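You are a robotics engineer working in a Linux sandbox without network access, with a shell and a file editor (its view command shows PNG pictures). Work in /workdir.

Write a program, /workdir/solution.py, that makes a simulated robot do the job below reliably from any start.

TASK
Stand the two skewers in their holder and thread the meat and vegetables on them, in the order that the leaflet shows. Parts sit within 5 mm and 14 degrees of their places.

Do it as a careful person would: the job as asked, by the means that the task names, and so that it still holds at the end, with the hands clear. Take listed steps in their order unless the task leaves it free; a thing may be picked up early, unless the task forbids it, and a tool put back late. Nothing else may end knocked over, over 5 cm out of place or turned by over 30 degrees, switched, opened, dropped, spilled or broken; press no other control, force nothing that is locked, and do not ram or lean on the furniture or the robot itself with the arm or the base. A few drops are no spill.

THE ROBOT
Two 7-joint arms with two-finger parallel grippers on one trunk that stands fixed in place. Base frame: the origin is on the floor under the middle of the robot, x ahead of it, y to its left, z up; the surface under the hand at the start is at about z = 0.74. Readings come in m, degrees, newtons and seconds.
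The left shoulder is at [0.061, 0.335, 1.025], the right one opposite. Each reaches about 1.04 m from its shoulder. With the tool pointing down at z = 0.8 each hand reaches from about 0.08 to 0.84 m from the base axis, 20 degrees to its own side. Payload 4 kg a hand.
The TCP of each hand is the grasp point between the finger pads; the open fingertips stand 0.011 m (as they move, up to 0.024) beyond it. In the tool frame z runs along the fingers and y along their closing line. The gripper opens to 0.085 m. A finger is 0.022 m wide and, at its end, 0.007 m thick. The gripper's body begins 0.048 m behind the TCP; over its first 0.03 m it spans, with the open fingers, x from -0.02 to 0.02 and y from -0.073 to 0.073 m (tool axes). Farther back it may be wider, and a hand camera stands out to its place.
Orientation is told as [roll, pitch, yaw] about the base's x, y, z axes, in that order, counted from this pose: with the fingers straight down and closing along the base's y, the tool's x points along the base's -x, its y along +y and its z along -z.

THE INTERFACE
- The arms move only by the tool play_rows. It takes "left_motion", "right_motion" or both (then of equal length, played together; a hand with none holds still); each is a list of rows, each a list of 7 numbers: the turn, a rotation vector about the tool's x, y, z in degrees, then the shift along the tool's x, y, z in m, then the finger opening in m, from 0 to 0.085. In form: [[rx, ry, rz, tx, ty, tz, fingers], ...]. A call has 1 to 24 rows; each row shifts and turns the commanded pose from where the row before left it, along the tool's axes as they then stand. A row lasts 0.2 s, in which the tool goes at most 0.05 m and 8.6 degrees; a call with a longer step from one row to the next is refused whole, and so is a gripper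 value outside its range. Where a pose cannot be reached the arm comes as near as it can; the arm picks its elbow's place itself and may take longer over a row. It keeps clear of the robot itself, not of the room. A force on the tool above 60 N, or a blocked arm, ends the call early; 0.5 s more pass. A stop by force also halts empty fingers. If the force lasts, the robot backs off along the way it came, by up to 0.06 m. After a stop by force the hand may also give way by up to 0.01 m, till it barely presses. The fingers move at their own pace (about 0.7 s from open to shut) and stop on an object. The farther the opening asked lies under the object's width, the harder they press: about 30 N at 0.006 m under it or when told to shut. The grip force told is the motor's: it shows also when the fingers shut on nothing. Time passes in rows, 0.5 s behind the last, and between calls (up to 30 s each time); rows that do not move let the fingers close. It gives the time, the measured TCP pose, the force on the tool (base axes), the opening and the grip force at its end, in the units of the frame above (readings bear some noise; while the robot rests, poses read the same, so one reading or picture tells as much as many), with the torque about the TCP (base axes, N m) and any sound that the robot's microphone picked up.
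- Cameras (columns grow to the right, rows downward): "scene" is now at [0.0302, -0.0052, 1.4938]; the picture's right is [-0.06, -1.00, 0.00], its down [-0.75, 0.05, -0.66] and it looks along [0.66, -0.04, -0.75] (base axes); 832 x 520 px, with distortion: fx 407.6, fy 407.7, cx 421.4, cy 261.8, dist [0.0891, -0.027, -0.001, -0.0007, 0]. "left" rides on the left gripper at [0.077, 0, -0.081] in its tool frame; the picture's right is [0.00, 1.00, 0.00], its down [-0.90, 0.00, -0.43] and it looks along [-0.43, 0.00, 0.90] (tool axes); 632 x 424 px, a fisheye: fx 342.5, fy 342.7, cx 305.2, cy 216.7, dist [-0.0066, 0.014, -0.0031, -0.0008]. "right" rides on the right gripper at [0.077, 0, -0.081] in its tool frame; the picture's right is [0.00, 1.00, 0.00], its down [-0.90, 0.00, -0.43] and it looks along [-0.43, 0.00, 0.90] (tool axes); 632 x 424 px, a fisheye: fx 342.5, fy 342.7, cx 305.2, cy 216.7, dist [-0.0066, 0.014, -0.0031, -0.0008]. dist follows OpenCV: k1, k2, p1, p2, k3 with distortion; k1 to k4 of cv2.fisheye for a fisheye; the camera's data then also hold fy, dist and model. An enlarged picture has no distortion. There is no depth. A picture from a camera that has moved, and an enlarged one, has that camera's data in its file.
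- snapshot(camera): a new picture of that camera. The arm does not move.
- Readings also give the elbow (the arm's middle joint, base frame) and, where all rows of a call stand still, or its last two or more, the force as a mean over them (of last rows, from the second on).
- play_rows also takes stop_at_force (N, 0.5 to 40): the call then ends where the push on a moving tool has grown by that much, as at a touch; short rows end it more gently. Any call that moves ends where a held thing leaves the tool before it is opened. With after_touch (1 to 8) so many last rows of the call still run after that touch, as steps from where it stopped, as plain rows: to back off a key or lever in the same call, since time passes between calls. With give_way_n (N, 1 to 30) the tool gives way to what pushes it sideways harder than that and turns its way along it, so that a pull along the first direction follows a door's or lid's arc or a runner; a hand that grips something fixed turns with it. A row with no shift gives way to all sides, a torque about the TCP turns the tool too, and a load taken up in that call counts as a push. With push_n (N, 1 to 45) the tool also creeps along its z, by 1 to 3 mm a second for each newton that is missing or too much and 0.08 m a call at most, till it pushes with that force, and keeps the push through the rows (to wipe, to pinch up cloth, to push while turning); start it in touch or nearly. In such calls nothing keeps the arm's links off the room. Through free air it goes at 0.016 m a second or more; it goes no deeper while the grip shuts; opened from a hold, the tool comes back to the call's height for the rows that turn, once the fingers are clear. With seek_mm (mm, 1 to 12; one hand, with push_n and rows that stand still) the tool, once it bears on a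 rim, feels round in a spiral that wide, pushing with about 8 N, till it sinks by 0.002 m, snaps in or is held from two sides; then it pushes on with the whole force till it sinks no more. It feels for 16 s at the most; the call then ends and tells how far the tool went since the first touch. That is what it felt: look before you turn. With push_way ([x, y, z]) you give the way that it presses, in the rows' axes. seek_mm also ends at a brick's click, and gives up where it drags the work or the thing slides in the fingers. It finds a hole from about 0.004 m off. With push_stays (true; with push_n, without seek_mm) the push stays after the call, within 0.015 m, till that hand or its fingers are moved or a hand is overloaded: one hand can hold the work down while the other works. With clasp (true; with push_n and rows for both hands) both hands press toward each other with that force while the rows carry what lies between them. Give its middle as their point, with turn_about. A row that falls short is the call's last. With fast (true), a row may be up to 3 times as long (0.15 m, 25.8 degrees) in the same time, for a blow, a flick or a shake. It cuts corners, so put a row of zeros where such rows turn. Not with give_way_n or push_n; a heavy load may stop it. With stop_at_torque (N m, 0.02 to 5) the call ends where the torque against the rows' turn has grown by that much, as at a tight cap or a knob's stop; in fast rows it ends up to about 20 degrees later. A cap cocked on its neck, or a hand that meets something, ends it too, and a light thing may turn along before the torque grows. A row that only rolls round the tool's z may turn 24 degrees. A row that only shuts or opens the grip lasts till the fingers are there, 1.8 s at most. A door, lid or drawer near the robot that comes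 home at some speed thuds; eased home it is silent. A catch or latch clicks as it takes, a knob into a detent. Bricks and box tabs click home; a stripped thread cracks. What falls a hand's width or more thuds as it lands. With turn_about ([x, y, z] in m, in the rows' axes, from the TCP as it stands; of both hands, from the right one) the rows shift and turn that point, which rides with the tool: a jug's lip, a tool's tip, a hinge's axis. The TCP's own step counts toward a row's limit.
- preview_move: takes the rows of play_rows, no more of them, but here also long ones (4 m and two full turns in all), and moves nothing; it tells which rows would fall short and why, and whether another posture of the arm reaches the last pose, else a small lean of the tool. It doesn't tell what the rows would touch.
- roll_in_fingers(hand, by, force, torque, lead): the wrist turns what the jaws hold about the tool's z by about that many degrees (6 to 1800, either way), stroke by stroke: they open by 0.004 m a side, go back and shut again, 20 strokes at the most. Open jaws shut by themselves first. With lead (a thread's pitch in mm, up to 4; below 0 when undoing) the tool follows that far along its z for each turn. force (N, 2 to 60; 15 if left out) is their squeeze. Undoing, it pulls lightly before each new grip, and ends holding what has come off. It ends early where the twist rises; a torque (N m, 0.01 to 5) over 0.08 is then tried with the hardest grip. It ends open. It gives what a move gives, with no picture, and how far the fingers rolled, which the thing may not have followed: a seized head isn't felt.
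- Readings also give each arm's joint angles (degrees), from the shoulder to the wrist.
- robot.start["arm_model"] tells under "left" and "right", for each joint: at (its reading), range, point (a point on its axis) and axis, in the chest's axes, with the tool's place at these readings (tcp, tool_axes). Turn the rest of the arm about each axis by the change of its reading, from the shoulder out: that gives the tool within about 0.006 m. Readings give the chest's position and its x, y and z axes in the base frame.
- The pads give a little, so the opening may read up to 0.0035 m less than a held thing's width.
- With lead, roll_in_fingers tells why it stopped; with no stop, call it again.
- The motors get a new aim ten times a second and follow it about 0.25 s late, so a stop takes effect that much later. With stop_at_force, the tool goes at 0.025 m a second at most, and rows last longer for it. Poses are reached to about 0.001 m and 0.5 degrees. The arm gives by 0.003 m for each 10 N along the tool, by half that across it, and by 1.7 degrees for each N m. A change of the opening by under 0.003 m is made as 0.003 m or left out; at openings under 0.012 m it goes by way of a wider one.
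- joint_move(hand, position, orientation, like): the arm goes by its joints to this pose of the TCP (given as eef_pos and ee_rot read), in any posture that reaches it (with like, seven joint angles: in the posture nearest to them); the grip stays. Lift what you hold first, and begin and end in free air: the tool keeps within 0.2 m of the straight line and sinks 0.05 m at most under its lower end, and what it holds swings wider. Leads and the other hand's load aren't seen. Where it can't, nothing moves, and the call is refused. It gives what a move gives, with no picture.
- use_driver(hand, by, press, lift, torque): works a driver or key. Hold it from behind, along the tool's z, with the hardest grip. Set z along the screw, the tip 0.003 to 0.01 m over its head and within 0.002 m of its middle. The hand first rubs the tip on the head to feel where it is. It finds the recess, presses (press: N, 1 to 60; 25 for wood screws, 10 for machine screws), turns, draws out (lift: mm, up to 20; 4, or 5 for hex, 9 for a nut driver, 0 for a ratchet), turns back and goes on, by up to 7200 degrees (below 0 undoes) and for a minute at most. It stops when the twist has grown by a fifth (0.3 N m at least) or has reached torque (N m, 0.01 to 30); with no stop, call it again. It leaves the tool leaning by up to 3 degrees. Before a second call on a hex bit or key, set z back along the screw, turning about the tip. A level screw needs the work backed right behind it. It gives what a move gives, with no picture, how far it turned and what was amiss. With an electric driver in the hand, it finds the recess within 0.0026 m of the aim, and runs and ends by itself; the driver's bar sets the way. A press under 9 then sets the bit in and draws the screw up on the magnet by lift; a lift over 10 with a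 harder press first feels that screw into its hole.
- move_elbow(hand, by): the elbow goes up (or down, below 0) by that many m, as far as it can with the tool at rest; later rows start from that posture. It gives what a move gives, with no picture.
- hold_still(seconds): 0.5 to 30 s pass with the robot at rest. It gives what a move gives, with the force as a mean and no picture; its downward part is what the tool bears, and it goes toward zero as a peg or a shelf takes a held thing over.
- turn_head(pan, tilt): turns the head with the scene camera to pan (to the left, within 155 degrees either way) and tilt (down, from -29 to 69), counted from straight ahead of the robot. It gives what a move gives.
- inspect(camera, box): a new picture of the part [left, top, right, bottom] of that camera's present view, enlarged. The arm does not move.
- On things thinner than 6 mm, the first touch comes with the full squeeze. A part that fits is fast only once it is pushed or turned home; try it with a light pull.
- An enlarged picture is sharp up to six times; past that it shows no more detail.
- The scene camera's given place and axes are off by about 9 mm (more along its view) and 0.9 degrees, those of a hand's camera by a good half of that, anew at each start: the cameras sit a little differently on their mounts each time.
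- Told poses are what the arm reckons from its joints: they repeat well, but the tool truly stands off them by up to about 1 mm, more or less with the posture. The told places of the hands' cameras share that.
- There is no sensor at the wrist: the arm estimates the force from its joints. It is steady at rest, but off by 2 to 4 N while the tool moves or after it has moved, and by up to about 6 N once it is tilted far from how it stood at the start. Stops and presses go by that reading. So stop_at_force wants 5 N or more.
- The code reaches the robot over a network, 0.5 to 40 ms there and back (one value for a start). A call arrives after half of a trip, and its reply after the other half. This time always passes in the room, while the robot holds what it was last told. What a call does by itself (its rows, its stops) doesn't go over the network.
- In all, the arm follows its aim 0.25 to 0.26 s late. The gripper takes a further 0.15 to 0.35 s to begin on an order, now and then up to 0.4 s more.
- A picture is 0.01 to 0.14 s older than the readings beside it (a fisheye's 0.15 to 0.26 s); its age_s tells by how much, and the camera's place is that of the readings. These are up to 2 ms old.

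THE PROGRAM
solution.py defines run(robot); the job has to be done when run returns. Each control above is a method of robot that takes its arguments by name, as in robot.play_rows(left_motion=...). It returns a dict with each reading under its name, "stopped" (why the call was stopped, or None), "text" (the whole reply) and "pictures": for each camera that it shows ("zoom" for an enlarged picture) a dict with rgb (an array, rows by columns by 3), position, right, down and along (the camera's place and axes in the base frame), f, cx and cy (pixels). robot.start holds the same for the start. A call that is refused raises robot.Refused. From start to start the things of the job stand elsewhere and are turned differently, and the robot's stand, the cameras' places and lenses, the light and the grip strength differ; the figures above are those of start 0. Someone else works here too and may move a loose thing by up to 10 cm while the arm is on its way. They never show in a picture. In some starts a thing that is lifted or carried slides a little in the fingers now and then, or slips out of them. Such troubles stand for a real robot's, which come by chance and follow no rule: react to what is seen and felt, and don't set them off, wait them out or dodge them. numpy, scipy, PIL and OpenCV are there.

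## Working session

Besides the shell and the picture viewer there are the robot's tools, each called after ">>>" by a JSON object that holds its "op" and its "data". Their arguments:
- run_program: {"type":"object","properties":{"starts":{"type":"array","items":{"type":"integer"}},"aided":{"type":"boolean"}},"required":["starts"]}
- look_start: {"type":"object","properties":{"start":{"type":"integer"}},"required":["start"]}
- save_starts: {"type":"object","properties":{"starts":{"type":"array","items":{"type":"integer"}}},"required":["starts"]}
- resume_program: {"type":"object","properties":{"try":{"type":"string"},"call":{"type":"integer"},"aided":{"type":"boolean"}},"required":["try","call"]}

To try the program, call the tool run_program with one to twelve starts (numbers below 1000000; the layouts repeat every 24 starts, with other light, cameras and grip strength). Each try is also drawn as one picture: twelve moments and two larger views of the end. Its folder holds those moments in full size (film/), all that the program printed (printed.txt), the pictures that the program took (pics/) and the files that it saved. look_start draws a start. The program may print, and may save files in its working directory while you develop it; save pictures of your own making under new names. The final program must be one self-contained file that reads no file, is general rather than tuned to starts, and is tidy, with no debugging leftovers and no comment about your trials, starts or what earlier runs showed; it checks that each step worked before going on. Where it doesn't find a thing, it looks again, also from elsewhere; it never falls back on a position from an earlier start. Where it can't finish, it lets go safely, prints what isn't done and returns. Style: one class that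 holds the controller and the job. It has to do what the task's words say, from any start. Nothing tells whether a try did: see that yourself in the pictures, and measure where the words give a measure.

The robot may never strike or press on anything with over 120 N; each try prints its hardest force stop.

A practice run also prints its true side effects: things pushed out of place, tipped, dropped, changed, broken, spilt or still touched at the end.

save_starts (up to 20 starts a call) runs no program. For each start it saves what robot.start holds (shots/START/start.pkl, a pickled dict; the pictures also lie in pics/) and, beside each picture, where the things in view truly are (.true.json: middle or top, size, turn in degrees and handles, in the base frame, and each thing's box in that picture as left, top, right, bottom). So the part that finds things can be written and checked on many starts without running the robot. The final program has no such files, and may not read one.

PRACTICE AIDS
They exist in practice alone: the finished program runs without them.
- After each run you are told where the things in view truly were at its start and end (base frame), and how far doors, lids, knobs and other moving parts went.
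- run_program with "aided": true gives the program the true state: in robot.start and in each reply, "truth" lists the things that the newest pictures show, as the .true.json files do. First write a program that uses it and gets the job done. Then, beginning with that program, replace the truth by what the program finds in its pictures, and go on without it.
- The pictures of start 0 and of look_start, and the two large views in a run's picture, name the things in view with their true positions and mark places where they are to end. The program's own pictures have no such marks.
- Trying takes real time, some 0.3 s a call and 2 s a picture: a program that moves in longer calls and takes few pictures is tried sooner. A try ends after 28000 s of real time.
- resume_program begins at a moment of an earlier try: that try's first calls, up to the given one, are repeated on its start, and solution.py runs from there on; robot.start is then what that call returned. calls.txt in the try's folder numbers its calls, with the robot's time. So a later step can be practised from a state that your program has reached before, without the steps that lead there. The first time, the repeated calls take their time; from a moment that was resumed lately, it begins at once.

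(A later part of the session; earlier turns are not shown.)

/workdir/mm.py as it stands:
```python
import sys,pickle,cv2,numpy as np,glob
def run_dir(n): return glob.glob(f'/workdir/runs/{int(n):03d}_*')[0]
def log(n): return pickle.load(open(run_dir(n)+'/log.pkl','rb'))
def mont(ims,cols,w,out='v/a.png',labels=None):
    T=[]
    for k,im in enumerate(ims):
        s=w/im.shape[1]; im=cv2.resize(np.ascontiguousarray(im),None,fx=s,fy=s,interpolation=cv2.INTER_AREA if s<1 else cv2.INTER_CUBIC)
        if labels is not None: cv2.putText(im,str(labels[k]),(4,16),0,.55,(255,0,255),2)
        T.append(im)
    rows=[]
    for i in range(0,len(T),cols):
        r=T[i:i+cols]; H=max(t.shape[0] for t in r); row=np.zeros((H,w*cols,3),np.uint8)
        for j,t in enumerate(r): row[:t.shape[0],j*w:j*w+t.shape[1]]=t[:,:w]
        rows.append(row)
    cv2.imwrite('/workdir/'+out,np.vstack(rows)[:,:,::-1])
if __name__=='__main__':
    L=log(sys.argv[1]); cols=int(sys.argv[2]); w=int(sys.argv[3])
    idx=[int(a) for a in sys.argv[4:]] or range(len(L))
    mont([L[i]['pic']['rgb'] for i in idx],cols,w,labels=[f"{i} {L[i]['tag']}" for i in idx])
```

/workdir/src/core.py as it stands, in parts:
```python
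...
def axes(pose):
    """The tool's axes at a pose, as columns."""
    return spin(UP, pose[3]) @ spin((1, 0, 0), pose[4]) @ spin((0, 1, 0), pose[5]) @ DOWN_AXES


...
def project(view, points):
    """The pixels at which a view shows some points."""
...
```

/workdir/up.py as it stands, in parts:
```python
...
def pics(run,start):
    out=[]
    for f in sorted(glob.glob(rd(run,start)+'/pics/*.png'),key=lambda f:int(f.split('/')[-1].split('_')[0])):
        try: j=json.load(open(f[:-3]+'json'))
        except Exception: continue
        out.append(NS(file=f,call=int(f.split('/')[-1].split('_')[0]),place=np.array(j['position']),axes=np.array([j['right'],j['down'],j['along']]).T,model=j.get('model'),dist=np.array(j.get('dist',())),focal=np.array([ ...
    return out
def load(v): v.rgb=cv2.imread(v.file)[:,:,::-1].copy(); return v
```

>>> {"op": "run_program", "data": {"starts": [89,113,73,74,75,77,78,79,80,81,82,83]}}

```text
start 89: the program ran to its end; ended at 1112 s after 730 calls; force stops 0; side effects: none; picture: runs/038_start89/film.png
truly, at the start (base frame, m): beech-handled skewer middle [0.556, -0.203, 0.759], turned 180.0 degrees; beech-handled skewer middle [0.604, -0.203, 0.759], turned -180.0 degrees; lamb cube middle [0.65, 0.229, 0.754], turned -132.0 degrees; onion chunk middle [0.675, -0.544, 0.761], turned -77.0 degrees; lamb cube middle [0.734, 0.237, 0.754], turned -112.0 degrees; pepper chunk middle [0.78, -0.492, 0.762], turned -139.0 degrees; lamb cube middle [0.634, -0.055, 0.757], turned -138.0 degrees; chicken cube middle [0.676, -0.059, 0.755], turned 10.0 degrees; pepper chunk middle [0.772, -0.39, 0.75], turned -163.0 degrees; chicken cube middle [0.744, -0.184, 0.76], turned 24.0 degrees; small tomato middle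 [0.59, -0.585, 0.766], turned 136.0 degrees; chicken cube middle [0.501, 0.1, 0.753], turned 3.0 degrees; blue prep board middle [0.678, -0.51, 0.746], turned -106.0 degrees; white prep board middle [0.685, 0.09, 0.746], turned -90.0 degrees
truly, at the end (base frame, m): beech-handled skewer middle [0.72, -0.26, 0.853], turned -90.0 degrees; beech-handled skewer middle [0.72, -0.14, 0.853], turned -91.0 degrees; lamb cube middle [0.72, -0.141, 0.868], turned 88.0 degrees; onion chunk middle [0.72, -0.14, 0.845], turned -93.0 degrees; lamb cube middle [0.72, -0.141, 0.916], turned -93.0 degrees; pepper chunk middle [0.72, -0.141, 0.892], turned -92.0 degrees; lamb cube middle [0.72, -0.14, 0.822], turned 91.0 degrees; chicken cube middle [0.72, -0.26, 0.868], turned 90.0 degrees; pepper chunk middle [0.72, -0.26, 0.845], turned 90.0 degrees; chicken cube middle [0.719, -0.26, 0.821], turned 89.0 degrees; small tomato middle [0.72, -0.26, 0.896], turned -90.0 degrees; chicken cube middle [0.72, -0.26, 0.924], turned 92.0 degrees; blue prep board middle [0.678, -0.51, 0.746], turned -106.0 degrees; white prep board middle [0.685, 0.09, 0.746], turned -90.0 degrees
Both skewers stand and are threaded.

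start 113: the program ran to its end; ended at 1459 s after 856 calls; force stops 0; side effects: none; picture: runs/038_start113/film.png
truly, at the start (base frame, m): beech-handled skewer middle [0.556, -0.203, 0.759], turned 180.0 degrees; beech-handled skewer middle [0.604, -0.203, 0.759], turned -180.0 degrees; lamb cube middle [0.65, 0.229, 0.754], turned -132.0 degrees; onion chunk middle [0.675, -0.544, 0.761], turned -77.0 degrees; lamb cube middle [0.734, 0.237, 0.754], turned -112.0 degrees; pepper chunk middle [0.78, -0.492, 0.762], turned -139.0 degrees; lamb cube middle [0.634, -0.055, 0.757], turned -138.0 degrees; chicken cube middle [0.676, -0.059, 0.755], turned 10.0 degrees; pepper chunk middle [0.772, -0.39, 0.75], turned -163.0 degrees; chicken cube middle [0.744, -0.184, 0.76], turned 24.0 degrees; small tomato middle [0.59, -0.585, 0.766], turned 136.0 degrees; chicken cube middle [0.501, 0.1, 0.753], turned 3.0 degrees; blue prep board middle [0.678, -0.51, 0.746], turned -106.0 degrees; white prep board middle [0.685, 0.09, 0.746], turned -90.0 degrees
truly, at the end (base frame, m): beech-handled skewer middle [0.72, -0.26, 0.853], turned -90.0 degrees; beech-handled skewer middle [0.72, -0.14, 0.853], turned -90.0 degrees; lamb cube middle [0.72, -0.141, 0.868], turned 88.0 degrees; onion chunk middle [0.72, -0.14, 0.845], turned -91.0 degrees; lamb cube middle [0.72, -0.141, 0.916], turned -92.0 degrees; pepper chunk middle [0.72, -0.14, 0.892], turned -93.0 degrees; lamb cube middle [0.72, -0.14, 0.822], turned 91.0 degrees; chicken cube middle [0.719, -0.26, 0.868], turned -88.0 degrees; pepper chunk middle [0.72, -0.26, 0.845], turned 89.0 degrees; chicken cube middle [0.72, -0.26, 0.821], turned -92.0 degrees; small tomato middle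 [0.719, -0.26, 0.896], turned -91.0 degrees; chicken cube middle [0.72, -0.26, 0.924], turned -88.0 degrees; blue prep board middle [0.678, -0.51, 0.746], turned -106.0 degrees; white prep board middle [0.685, 0.09, 0.746], turned -90.0 degrees
Both skewers stand and are threaded.

start 73: the program ran to its end; ended at 1080 s after 700 calls; force stops 0; side effects: none; picture: runs/038_start73/film.png
truly, at the start (base frame, m): beech-handled skewer middle [0.556, -0.053, 0.759], turned 180.0 degrees; beech-handled skewer middle [0.604, -0.053, 0.759], turned -180.0 degrees; lamb cube middle [0.666, -0.036, 0.757], turned -9.0 degrees; onion chunk middle [0.504, -0.185, 0.749], turned 142.0 degrees; lamb cube middle [0.75, 0.182, 0.766], turned 56.0 degrees; pepper chunk middle [0.598, -0.254, 0.755], turned -84.0 degrees; lamb cube middle [0.694, 0.245, 0.766], turned 115.0 degrees; chicken cube middle [0.685, 0.392, 0.754], turned -2.0 degrees; pepper chunk middle [0.775, -0.341, 0.762], turned -165.0 degrees; chicken cube middle [0.815, 0.091, 0.754], turned 75.0 degrees; small tomato middle [0.757, -0.095, 0.76], turned -167.0 degrees; chicken cube middle [0.628, 0.103, 0.758], turned 91.0 degrees; white prep board middle [0.685, 0.24, 0.746], turned -90.0 degrees
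truly, at the end (base frame, m): beech-handled skewer middle [0.72, -0.11, 0.853], turned -91.0 degrees; beech-handled skewer middle [0.72, 0.01, 0.853], turned -90.0 degrees; lamb cube middle [0.72, 0.009, 0.822], turned -94.0 degrees; onion chunk middle [0.72, 0.01, 0.845], turned 88.0 degrees; lamb cube middle [0.72, 0.01, 0.916], turned 90.0 degrees; pepper chunk middle [0.72, -0.11, 0.845], turned -93.0 degrees; lamb cube middle [0.72, 0.01, 0.868], turned 89.0 degrees; chicken cube middle [0.72, -0.11, 0.924], turned 89.0 degrees; pepper chunk middle [0.72, 0.01, 0.892], turned -91.0 degrees; chicken cube middle [0.72, -0.11, 0.821], turned 87.0 degrees; small tomato middle [0.72, -0.11, 0.896], turned 90.0 degrees; chicken cube middle [0.72, -0.11, 0.868], turned -92.0 degrees; blue prep board middle [0.661, -0.38, 0.746], turned -83.0 degrees; white prep board middle [0.685, 0.24, 0.746], turned -90.0 degrees
Both skewers stand and are threaded.

start 74: the program ran to its end; ended at 1227 s after 787 calls; force stops 0; side effects: none; picture: runs/038_start74/film.png
truly, at the start (base frame, m): beech-handled skewer middle [0.556, -0.153, 0.759], turned 180.0 degrees; beech-handled skewer middle [0.604, -0.153, 0.759], turned -180.0 degrees; lamb cube middle [0.519, 0.167, 0.754], turned 25.0 degrees; onion chunk middle [0.619, -0.534, 0.761], turned -165.0 degrees; lamb cube middle [0.682, -0.026, 0.757], turned -92.0 degrees; pepper chunk middle [0.603, -0.396, 0.762], turned -64.0 degrees; lamb cube middle [0.503, -0.005, 0.754], turned 173.0 degrees; chicken cube middle [0.691, -0.113, 0.76], turned 157.0 degrees; pepper chunk middle [0.554, -0.562, 0.755], turned -133.0 degrees; chicken cube middle [0.835, 0.114, 0.754], turned 163.0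 degrees; small tomato middle [0.659, -0.253, 0.754], turned -167.0 degrees; chicken cube middle [0.61, 0.071, 0.765], turned 107.0 degrees; white prep board middle [0.691, 0.138, 0.746], turned -90.0 degrees; blue prep board middle [0.637, -0.434, 0.746], turned -93.0 degrees
truly, at the end (base frame, m): beech-handled skewer middle [0.72, -0.21, 0.853], turned -90.0 degrees; beech-handled skewer middle [0.72, -0.09, 0.853], turned -90.0 degrees; lamb cube middle [0.72, -0.091, 0.916], turned 89.0 degrees; onion chunk middle [0.72, -0.091, 0.845], turned -90.0 degrees; lamb cube middle [0.72, -0.091, 0.822], turned -91.0 degrees; pepper chunk middle [0.72, -0.21, 0.845], turned 90.0 degrees; lamb cube middle [0.72, -0.09, 0.868], turned 88.0 degrees; chicken cube middle [0.719, -0.21, 0.821], turned -91.0 degrees; pepper chunk middle [0.719, -0.09, 0.892], turned -92.0 degrees; chicken cube middle [0.719, -0.209, 0.924], turned 89.0 degrees; small tomato middle [0.72, -0.209, 0.896], turned 89.0 degrees; chicken cube middle [0.72, -0.21, 0.868], turned 89.0 degrees; white prep board middle [0.691, 0.138, 0.746], turned -90.0 degrees; blue prep board middle [0.637, -0.434, 0.746], turned -93.0 degrees
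Both skewers stand and are threaded.

start 75: the program ran to its end; ended at 1410 s after 898 calls; force stops 0; side effects: none; picture: runs/038_start75/film.png
truly, at the start (base frame, m): beech-handled skewer middle [0.556, -0.103, 0.759], turned 180.0 degrees; beech-handled skewer middle [0.604, -0.103, 0.759], turned -180.0 degrees; lamb cube middle [0.838, 0.275, 0.754], turned 53.0 degrees; onion chunk middle [0.661, -0.305, 0.761], turned -88.0 degrees; lamb cube middle [0.818, -0.052, 0.754], turned 86.0 degrees; pepper chunk middle [0.704, -0.458, 0.762], turned 28.0 degrees; lamb cube middle [0.664, 0.317, 0.766], turned 71.0 degrees; chicken cube middle [0.721, 0.256, 0.765], turned -58.0 degrees; pepper chunk middle [0.757, -0.259, 0.762], turned 92.0 degrees; chicken cube middle [0.742, 0.344, 0.754], turned -63.0 degrees; small tomato middle [0.574, -0.407, 0.766], turned -158.0 degrees; chicken cube middle [0.542, 0.259, 0.765], turned -52.0 degrees; white prep board middle [0.645, 0.214, 0.746], turned -96.0 degrees; blue prep board middle [0.693, -0.358, 0.746], turned -84.0 degrees
truly, at the end (base frame, m): beech-handled skewer middle [0.72, -0.16, 0.853], turned -91.0 degrees; beech-handled skewer middle [0.72, -0.04, 0.853], turned -91.0 degrees; lamb cube middle [0.721, -0.04, 0.916], turned 89.0 degrees; onion chunk middle [0.72, -0.04, 0.845], turned -90.0 degrees; lamb cube middle [0.72, -0.041, 0.822], turned 86.0 degrees; pepper chunk middle [0.72, -0.04, 0.892], turned -90.0 degrees; lamb cube middle [0.721, -0.04, 0.868], turned 91.0 degrees; chicken cube middle [0.72, -0.16, 0.821], turned 91.0 degrees; pepper chunk middle [0.72, -0.16, 0.845], turned 86.0 degrees; chicken cube middle [0.72, -0.16, 0.924], turned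 89.0 degrees; small tomato middle [0.72, -0.16, 0.896], turned 88.0 degrees; chicken cube middle [0.72, -0.16, 0.868], turned -92.0 degrees; white prep board middle [0.645, 0.214, 0.746], turned -96.0 degrees; blue prep board middle [0.693, -0.358, 0.746], turned -84.0 degrees
the lamb is not where it was
what the right hand carried slipped out
what the right hand carried slipped out
Both skewers stand and are threaded.

start 77: the program ran to its end; ended at 1094 s after 700 calls; force stops 0; side effects: none; picture: runs/038_start77/film.png
truly, at the start (base frame, m): beech-handled skewer middle [0.556, -0.053, 0.759], turned 180.0 degrees; beech-handled skewer middle [0.604, -0.053, 0.759], turned -180.0 degrees; lamb cube middle [0.774, 0.189, 0.754], turned 174.0 degrees; onion chunk middle [0.738, -0.444, 0.761], turned -122.0 degrees; lamb cube middle [0.651, -0.063, 0.754], turned 68.0 degrees; pepper chunk middle [0.659, -0.49, 0.754], turned -115.0 degrees; lamb cube middle [0.637, 0.142, 0.766], turned -156.0 degrees; chicken cube middle [0.72, 0.309, 0.765], turned -141.0 degrees; pepper chunk middle [0.774, -0.049, 0.752], turned -175.0 degrees; chicken cube middle [0.711, 0.406, 0.754], turned 32.0 degrees; small tomato middle [0.663, -0.182, 0.755], turned -7.0 degrees; chicken cube middle [0.718, 0.251, 0.765], turned 154.0 degrees; white prep board middle [0.632, 0.216, 0.746], turned -93.0 degrees; blue prep board middle [0.661, -0.353, 0.746], turned -98.0 degrees
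truly, at the end (base frame, m): beech-handled skewer middle [0.72, -0.11, 0.853], turned -90.0 degrees; beech-handled skewer middle [0.72, 0.01, 0.853], turned -90.0 degrees; lamb cube middle [0.719, 0.01, 0.916], turned 87.0 degrees; onion chunk middle [0.72, 0.01, 0.845], turned -92.0 degrees; lamb cube middle [0.719, 0.01, 0.822], turned 89.0 degrees; pepper chunk middle [0.72, 0.01, 0.892], turned 89.0 degrees; lamb cube middle [0.72, 0.01, 0.868], turned 89.0 degrees; chicken cube middle [0.72, -0.109, 0.868], turned -90.0 degrees; pepper chunk middle [0.72, -0.11, 0.845], turned -89.0 degrees; chicken cube middle [0.72, -0.109, 0.924], turned -92.0 degrees; small tomato middle [0.719, -0.11, 0.896], turned 91.0 degrees; chicken cube middle [0.72, -0.109, 0.821], turned -92.0 degrees; blue prep board middle [0.661, -0.353, 0.746], turned -98.0 degrees; white prep board middle [0.632, 0.216, 0.746], turned -93.0 degrees
Both skewers stand and are threaded.

start 78: the program ran to its end; ended at 1087 s after 693 calls; force stops 0; side effects: none; picture: runs/038_start78/film.png
truly, at the start (base frame, m): beech-handled skewer middle [0.556, -0.103, 0.759], turned 180.0 degrees; beech-handled skewer middle [0.604, -0.103, 0.759], turned -180.0 degrees; lamb cube middle [0.516, 0.114, 0.766], turned -150.0 degrees; onion chunk middle [0.692, -0.322, 0.761], turned -13.0 degrees; lamb cube middle [0.714, 0.244, 0.766], turned 108.0 degrees; pepper chunk middle [0.551, -0.41, 0.752], turned -138.0 degrees; lamb cube middle [0.656, 0.195, 0.766], turned 164.0 degrees; chicken cube middle [0.751, -0.064, 0.76], turned -34.0 degrees; pepper chunk middle [0.81, -0.239, 0.75], turned -13.0 degrees; chicken cube middle [0.639, 0.123, 0.765], turned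 -78.0 degrees; small tomato middle [0.782, -0.544, 0.766], turned 161.0 degrees; chicken cube middle [0.688, -0.075, 0.76], turned 118.0 degrees; white prep board middle [0.636, 0.197, 0.746], turned -92.0 degrees; blue prep board middle [0.691, -0.44, 0.746], turned -94.0 degrees; skewer leaflet middle [0.904, 0.016, 0.873], turned -90.0 degrees
truly, at the end (base frame, m): beech-handled skewer middle [0.72, -0.16, 0.853], turned -90.0 degrees; beech-handled skewer middle [0.72, -0.04, 0.853], turned -90.0 degrees; lamb cube middle [0.72, -0.04, 0.868], turned 87.0 degrees; onion chunk middle [0.72, -0.04, 0.845], turned -91.0 degrees; lamb cube middle [0.72, -0.04, 0.916], turned 87.0 degrees; pepper chunk middle [0.72, -0.04, 0.892], turned -90.0 degrees; lamb cube middle [0.72, -0.04, 0.822], turned 90.0 degrees; chicken cube middle [0.72, -0.16, 0.821], turned 88.0 degrees; pepper chunk middle [0.72, -0.159, 0.845], turned 87.0 degrees; chicken cube middle [0.72, -0.159, 0.924], turned -92.0 degrees; small tomato middle [0.721, -0.159, 0.896], turned -90.0 degrees; chicken cube middle [0.72, -0.159, 0.868], turned 89.0 degrees; blue prep board middle [0.691, -0.44, 0.746], turned -94.0 degrees; white prep board middle [0.636, 0.197, 0.746], turned -92.0 degrees; skewer leaflet middle [0.904, 0.016, 0.873], turned -90.0 degrees
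Both skewers stand and are threaded.

start 79: the program ran to its end; ended at 1047 s after 693 calls; force stops 0; side effects: none; picture: runs/038_start79/film.png
truly, at the start (base frame, m): beech-handled skewer middle [0.556, -0.203, 0.759], turned 180.0 degrees; beech-handled skewer middle [0.604, -0.203, 0.759], turned -180.0 degrees; lamb cube middle [0.734, -0.227, 0.76], turned 24.0 degrees; onion chunk middle [0.661, -0.224, 0.749], turned -92.0 degrees; lamb cube middle [0.766, -0.063, 0.754], turned -80.0 degrees; pepper chunk middle [0.535, -0.547, 0.762], turned 77.0 degrees; lamb cube middle [0.583, -0.052, 0.754], turned 90.0 degrees; chicken cube middle [0.774, -0.166, 0.756], turned -131.0 degrees; pepper chunk middle [0.571, -0.606, 0.762], turned 86.0 degrees; chicken cube middle [0.605, 0.24, 0.757], turned 5.0 degrees; small tomato middle [0.814, -0.645, 0.756], turned -42.0 degrees; chicken cube middle [0.824, 0.197, 0.758], turned -8.0 degrees; white prep board middle [0.69, 0.111, 0.746], turned -84.0 degrees
truly, at the end (base frame, m): beech-handled skewer middle [0.72, -0.26, 0.853], turned -90.0 degrees; beech-handled skewer middle [0.72, -0.14, 0.853], turned -91.0 degrees; lamb cube middle [0.72, -0.14, 0.868], turned 89.0 degrees; onion chunk middle [0.72, -0.14, 0.845], turned 87.0 degrees; lamb cube middle [0.72, -0.14, 0.822], turned -91.0 degrees; pepper chunk middle [0.72, -0.26, 0.845], turned 89.0 degrees; lamb cube middle [0.721, -0.141, 0.916], turned 90.0 degrees; chicken cube middle [0.72, -0.26, 0.821], turned 89.0 degrees; pepper chunk middle [0.72, -0.141, 0.892], turned 89.0 degrees; chicken cube middle [0.72, -0.261, 0.924], turned -91.0 degrees; small tomato middle [0.721, -0.26, 0.896], turned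 90.0 degrees; chicken cube middle [0.72, -0.26, 0.868], turned -92.0 degrees; blue prep board middle [0.657, -0.519, 0.746], turned -99.0 degrees; white prep board middle [0.69, 0.111, 0.746], turned -84.0 degrees
Both skewers stand and are threaded.

start 80: the program ran to its end; ended at 1244 s after 776 calls; force stops 0; side effects: none; picture: runs/038_start80/film.png
truly, at the start (base frame, m): beech-handled skewer middle [0.556, -0.103, 0.759], turned 180.0 degrees; beech-handled skewer middle [0.604, -0.103, 0.759], turned -180.0 degrees; lamb cube middle [0.695, 0.266, 0.766], turned 129.0 degrees; onion chunk middle [0.774, -0.048, 0.751], turned 101.0 degrees; lamb cube middle [0.801, 0.06, 0.766], turned 178.0 degrees; pepper chunk middle [0.66, -0.274, 0.762], turned 59.0 degrees; lamb cube middle [0.658, 0.023, 0.754], turned 178.0 degrees; chicken cube middle [0.729, 0.349, 0.754], turned -87.0 degrees; pepper chunk middle [0.622, -0.505, 0.762], turned -26.0 degrees; chicken cube middle [0.589, 0.084, 0.765], turned 14.0 degrees; small tomato middle [0.753, -0.463, 0.766], turned -77.0 degrees; chicken cube middle [0.625, 0.269, 0.765], turned -164.0 degrees; white prep board middle [0.696, 0.174, 0.746], turned -90.0 degrees; blue prep board middle [0.658, -0.39, 0.746], turned -83.0 degrees
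truly, at the end (base frame, m): beech-handled skewer middle [0.72, -0.16, 0.853], turned -90.0 degrees; beech-handled skewer middle [0.72, -0.04, 0.853], turned -90.0 degrees; lamb cube middle [0.72, -0.041, 0.868], turned 90.0 degrees; onion chunk middle [0.72, -0.04, 0.845], turned 86.0 degrees; lamb cube middle [0.72, -0.04, 0.916], turned -94.0 degrees; pepper chunk middle [0.72, -0.16, 0.845], turned 88.0 degrees; lamb cube middle [0.719, -0.04, 0.822], turned -91.0 degrees; chicken cube middle [0.72, -0.159, 0.924], turned -91.0 degrees; pepper chunk middle [0.719, -0.04, 0.892], turned 89.0 degrees; chicken cube middle [0.719, -0.16, 0.821], turned 88.0 degrees; small tomato middle [0.72, -0.16, 0.896], turned -90.0 degrees; chicken cube middle [0.719, -0.16, 0.868], turned -92.0 degrees; blue prep board middle [0.658, -0.39, 0.746], turned -83.0 degrees; white prep board middle [0.696, 0.174, 0.746], turned -90.0 degrees
what the left hand carried slipped out
Both skewers stand and are threaded.

start 81: the program ran to its end; ended at 1150 s after 734 calls; force stops 0; side effects: none; picture: runs/038_start81/film.png
truly, at the start (base frame, m): beech-handled skewer middle [0.556, -0.053, 0.759], turned 180.0 degrees; beech-handled skewer middle [0.604, -0.053, 0.759], turned -180.0 degrees; lamb cube middle [0.75, -0.089, 0.76], turned -25.0 degrees; onion chunk middle [0.692, -0.269, 0.761], turned -10.0 degrees; lamb cube middle [0.715, 0.304, 0.766], turned 102.0 degrees; pepper chunk middle [0.59, -0.427, 0.762], turned -20.0 degrees; lamb cube middle [0.644, 0.354, 0.766], turned 60.0 degrees; chicken cube middle [0.725, 0.078, 0.756], turned -54.0 degrees; pepper chunk middle [0.508, -0.12, 0.75], turned -11.0 degrees; chicken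 cube middle [0.788, 0.323, 0.765], turned 8.0 degrees; small tomato middle [0.707, -0.516, 0.755], turned 161.0 degrees; chicken cube middle [0.559, 0.391, 0.758], turned -111.0 degrees; white prep board middle [0.676, 0.275, 0.746], turned -77.0 degrees; blue prep board middle [0.684, -0.375, 0.746], turned -97.0 degrees
truly, at the end (base frame, m): beech-handled skewer middle [0.72, -0.11, 0.853], turned -89.0 degrees; beech-handled skewer middle [0.72, 0.01, 0.853], turned -91.0 degrees; lamb cube middle [0.72, 0.01, 0.822], turned -89.0 degrees; onion chunk middle [0.72, 0.01, 0.845], turned -90.0 degrees; lamb cube middle [0.72, 0.01, 0.868], turned 88.0 degrees; pepper chunk middle [0.72, -0.11, 0.845], turned 90.0 degrees; lamb cube middle [0.72, 0.01, 0.916], turned 90.0 degrees; chicken cube middle [0.72, -0.11, 0.821], turned 91.0 degrees; pepper chunk middle [0.72, 0.01, 0.892], turned -89.0 degrees; chicken cube middle [0.72, -0.11, 0.868], turned -90.0 degrees; small tomato middle [0.719, -0.11, 0.896], turned 90.0 degrees; chicken cube middle [0.72, -0.11, 0.924], turned -91.0 degrees; blue prep board middle [0.684, -0.375, 0.746], turned -97.0 degrees; white prep board middle [0.676, 0.275, 0.746], turned -77.0 degrees
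Both skewers stand and are threaded.

start 82: the program ran to its end; ended at 1235 s after 774 calls; force stops 0; side effects: none; picture: runs/038_start82/film.png
truly, at the start (base frame, m): beech-handled skewer middle [0.556, -0.103, 0.759], turned 180.0 degrees; beech-handled skewer middle [0.604, -0.103, 0.759], turned -180.0 degrees; lamb cube middle [0.755, -0.16, 0.76], turned 108.0 degrees; onion chunk middle [0.651, -0.397, 0.761], turned -147.0 degrees; lamb cube middle [0.578, 0.348, 0.754], turned -63.0 degrees; pepper chunk middle [0.589, -0.494, 0.762], turned -165.0 degrees; lamb cube middle [0.674, 0.315, 0.766], turned 151.0 degrees; chicken cube middle [0.523, 0.13, 0.757], turned 179.0 degrees; pepper chunk middle [0.671, -0.146, 0.753], turned -27.0 degrees; chicken cube middle [0.768, 0.016, 0.757], turned -24.0 degrees; small tomato middle [0.684, -0.226, 0.755], turned -56.0 degrees; chicken cube middle [0.733, -0.092, 0.76], turned 107.0 degrees; blue prep board middle [0.664, -0.417, 0.746], turned -83.0 degrees; white prep board middle [0.655, 0.217, 0.746], turned -82.0 degrees
truly, at the end (base frame, m): beech-handled skewer middle [0.72, -0.16, 0.853], turned -90.0 degrees; beech-handled skewer middle [0.72, -0.04, 0.853], turned -90.0 degrees; lamb cube middle [0.72, -0.04, 0.822], turned 87.0 degrees; onion chunk middle [0.719, -0.041, 0.845], turned -90.0 degrees; lamb cube middle [0.72, -0.041, 0.916], turned 88.0 degrees; pepper chunk middle [0.72, -0.041, 0.892], turned 90.0 degrees; lamb cube middle [0.719, -0.041, 0.868], turned 87.0 degrees; chicken cube middle [0.721, -0.16, 0.924], turned 90.0 degrees; pepper chunk middle [0.721, -0.16, 0.845], turned 89.0 degrees; chicken cube middle [0.721, -0.16, 0.821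], turned -92.0 degrees; small tomato middle [0.72, -0.16, 0.896], turned 90.0 degrees; chicken cube middle [0.72, -0.16, 0.868], turned 90.0 degrees; blue prep board middle [0.664, -0.417, 0.746], turned -83.0 degrees; white prep board middle [0.655, 0.217, 0.746], turned -82.0 degrees
what the right hand carried slipped out
Both skewers stand and are threaded.

start 83: the program ran to its end; ended at 1084 s after 728 calls; force stops 0; side effects: none; picture: runs/038_start83/film.png
truly, at the start (base frame, m): beech-handled skewer middle [0.556, -0.103, 0.759], turned 180.0 degrees; beech-handled skewer middle [0.604, -0.103, 0.759], turned -180.0 degrees; lamb cube middle [0.559, 0.137, 0.766], turned 79.0 degrees; onion chunk middle [0.645, -0.338, 0.761], turned -94.0 degrees; lamb cube middle [0.502, 0.121, 0.759], turned -143.0 degrees; pepper chunk middle [0.53, -0.378, 0.75], turned 147.0 degrees; lamb cube middle [0.705, 0.285, 0.766], turned 70.0 degrees; chicken cube middle [0.783, -0.049, 0.754], turned -107.0 degrees; pepper chunk middle [0.777, -0.171, 0.75], turned 146.0 degrees; chicken cube middle [0.779, 0.281, 0.765], turned 175.0 degrees; small tomato middle [0.67, -0.491, 0.766], turned -170.0 degrees; chicken cube middle [0.62, 0.194, 0.765], turned -48.0 degrees; white prep board middle [0.661, 0.226, 0.746], turned -102.0 degrees
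truly, at the end (base frame, m): beech-handled skewer middle [0.72, -0.16, 0.853], turned -90.0 degrees; beech-handled skewer middle [0.72, -0.04, 0.853], turned -90.0 degrees; lamb cube middle [0.72, -0.04, 0.822], turned 89.0 degrees; onion chunk middle [0.72, -0.041, 0.845], turned -91.0 degrees; lamb cube middle [0.72, -0.04, 0.868], turned -93.0 degrees; pepper chunk middle [0.72, -0.04, 0.892], turned 89.0 degrees; lamb cube middle [0.72, -0.04, 0.916], turned 90.0 degrees; chicken cube middle [0.72, -0.16, 0.821], turned 89.0 degrees; pepper chunk middle [0.721, -0.161, 0.845], turned -90.0 degrees; chicken cube middle [0.721, -0.161, 0.924], turned 89.0 degrees; small tomato middle [0.72, -0.161, 0.896], turned -91.0 degrees; chicken cube middle [0.72, -0.161, 0.868], turned -91.0 degrees; white prep board middle [0.661, 0.226, 0.746], turned -102.0 degrees; blue prep board middle [0.688, -0.373, 0.746], turned -91.0 degrees
Both skewers stand and are threaded.
```

View /workdir/runs/038_start75/film.png

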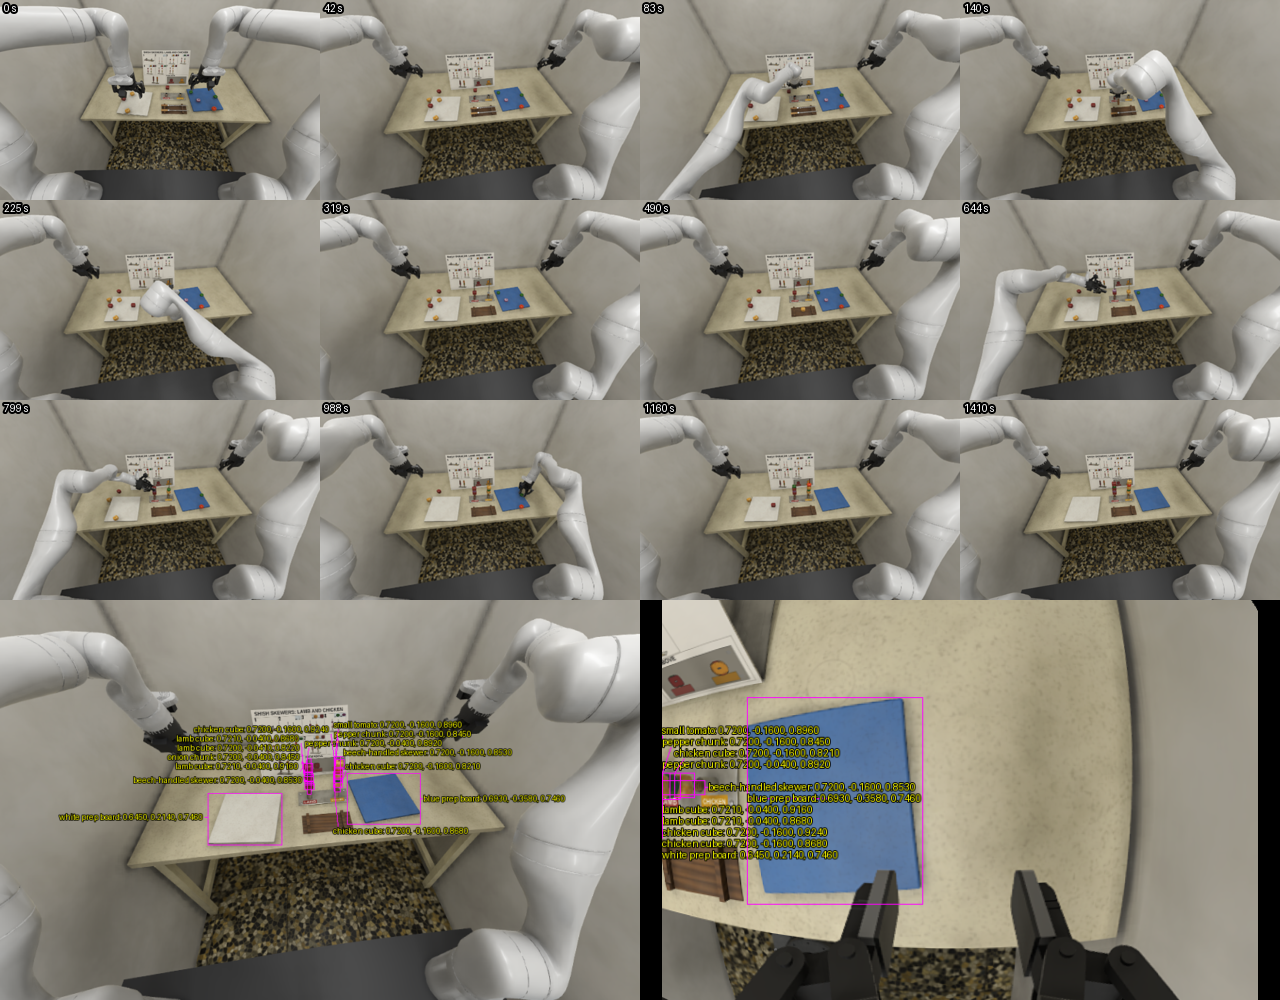

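```bash
cd /workdir && ls runs/038_start75 runs/038_start75/film && ls runs/038_start75/pics | wc -l && cat up.py vw.py
```

```text
runs/038_start75:
calls.txt
film
film.png
pics
printed.txt
solution.py

runs/038_start75/film:
00_0s.png
01_42s.png
02_83s.png
03_140s.png
04_225s.png
05_319s.png
06_490s.png
07_644s.png
08_799s.png
09_988s.png
10_1160s.png
11_1410s.png
446
"""Pictures of an unaided run (no devwrap): pics(run,start) -> list of views with told cameras."""
from vw import *
import json,core as C
from types import SimpleNamespace as NS
def pics(run,start):
    out=[]
    for f in sorted(glob.glob(rd(run,start)+'/pics/*.png'),key=lambda f:int(f.split('/')[-1].split('_')[0])):
        try: j=json.load(open(f[:-3]+'json'))
        except Exception: continue
        out.append(NS(file=f,call=int(f.split('/')[-1].split('_')[0]),place=np.array(j['position']),axes=np.array([j['right'],j['down'],j['along']]).T,model=j.get('model'),dist=np.array(j.get('dist',())),focal=np.array([j['f'],j.get('fy',j['f'])]),centre=np.array([j['cx'],j['cy']]),classes=None,rgb=None))
    return out
def load(v): v.rgb=cv2.imread(v.file)[:,:,::-1].copy(); return v
import sys,pickle,glob,cv2,numpy as np
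sys.path.insert(0,'/workdir/src')
from mm import mont
np.set_printoptions(suppress=True,precision=4,linewidth=200)
def rd(run,start): return f'/workdir/runs/{int(run):03d}_start{start}'
def views(run,start,idx=None):
    d=rd(run,start); L=pickle.load(open(d+'/views.pkl','rb'))
    F=sorted((f for f in glob.glob(d+'/pics/*.png') if not f.split('/')[-1].startswith('000')),key=lambda f:int(f.split('/')[-1].split('_')[0]))
    out={}
    for i,(l,f) in enumerate(zip(L,F)):
        if idx is None or i in idx:
            v=l['view']; v.rgb=cv2.imread(f)[:,:,::-1].copy(); v.white=l['white']; v.t=l['t']; v.file=f; out[i]=v
    return out
if __name__=='__main__':
    run,start,cols,w=sys.argv[1:5]; idx=[int(a) for a in sys.argv[5:]]
    V=views(run,start,idx); mont([V[i].rgb for i in idx],int(cols),int(w),labels=idx)
```

```bash
cd /workdir && python3 - <<'E'
import cv2,glob,numpy as np
from up import *
P=pics(38,75)
# pictures that look most squarely at the leaflet, and the last close views
import core as C
L=np.array([.90,-.1,.87])
best=[]
for v in P:
    load(v)
    h,w=v.rgb.shape[:2]
    p=C.project(v,L[None])[0]
    d=np.linalg.norm(L-v.place)
    if .25*w<p[0]<.75*w and .2*h<p[1]<.8*h and (L-v.place)@v.axes[:,2]>0: best.append((v.focal[0]/d,v.file))
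best.sort(reverse=True)
print(best[:6]); print([v.file for v in P[-4:]])
im=cv2.imread('runs/038_start75/film/11_1410s.png'); print(im.shape)
E
ls v | head -50; ls *.png 2>/dev/null | head; grep -rl leaflet --include=*.txt . 2>/dev/null | head -3
```

```text
[(np.float64(278.56752154510144), '/workdir/runs/038_start75/pics/011_scene.png'), (np.float64(278.4861736843964), '/workdir/runs/038_start75/pics/008_scene.png'), (np.float64(278.4861736843964), '/workdir/runs/038_start75/pics/000_scene.png')]
['/workdir/runs/038_start75/pics/949_zoom.png', '/workdir/runs/038_start75/pics/951_zoom.png', '/workdir/runs/038_start75/pics/953_zoom.png', '/workdir/runs/038_start75/pics/957_zoom.png']
(400, 640, 3)
C4.pkl
a.png
b.png
cal.pkl
ex.pkl
jd.pkl
land.pkl
m0.png
m1.png
m2.png
m3.png
o0.txt
o1.txt
o2.txt
outl.pkl
res0.txt
res1.txt
res10.txt
res11.txt
res12.txt
res13.txt
res14.txt
res15.txt
res16.txt
res17.txt
res18.txt
res19.txt
res2.txt
res20.txt
res21.txt
res22.txt
res23.txt
res3.txt
res4.txt
res5.txt
res6.txt
res7.txt
res8.txt
res9.txt
resb1.txt
resb2.txt
resb3.txt
resb4.txt
reso17.txt
reso4.txt
ress1.txt
ress10.txt
ress11.txt
ress12.txt
ress13.txt
./runs/003_start0/printed.txt
./runs/004_start0/printed.txt
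```

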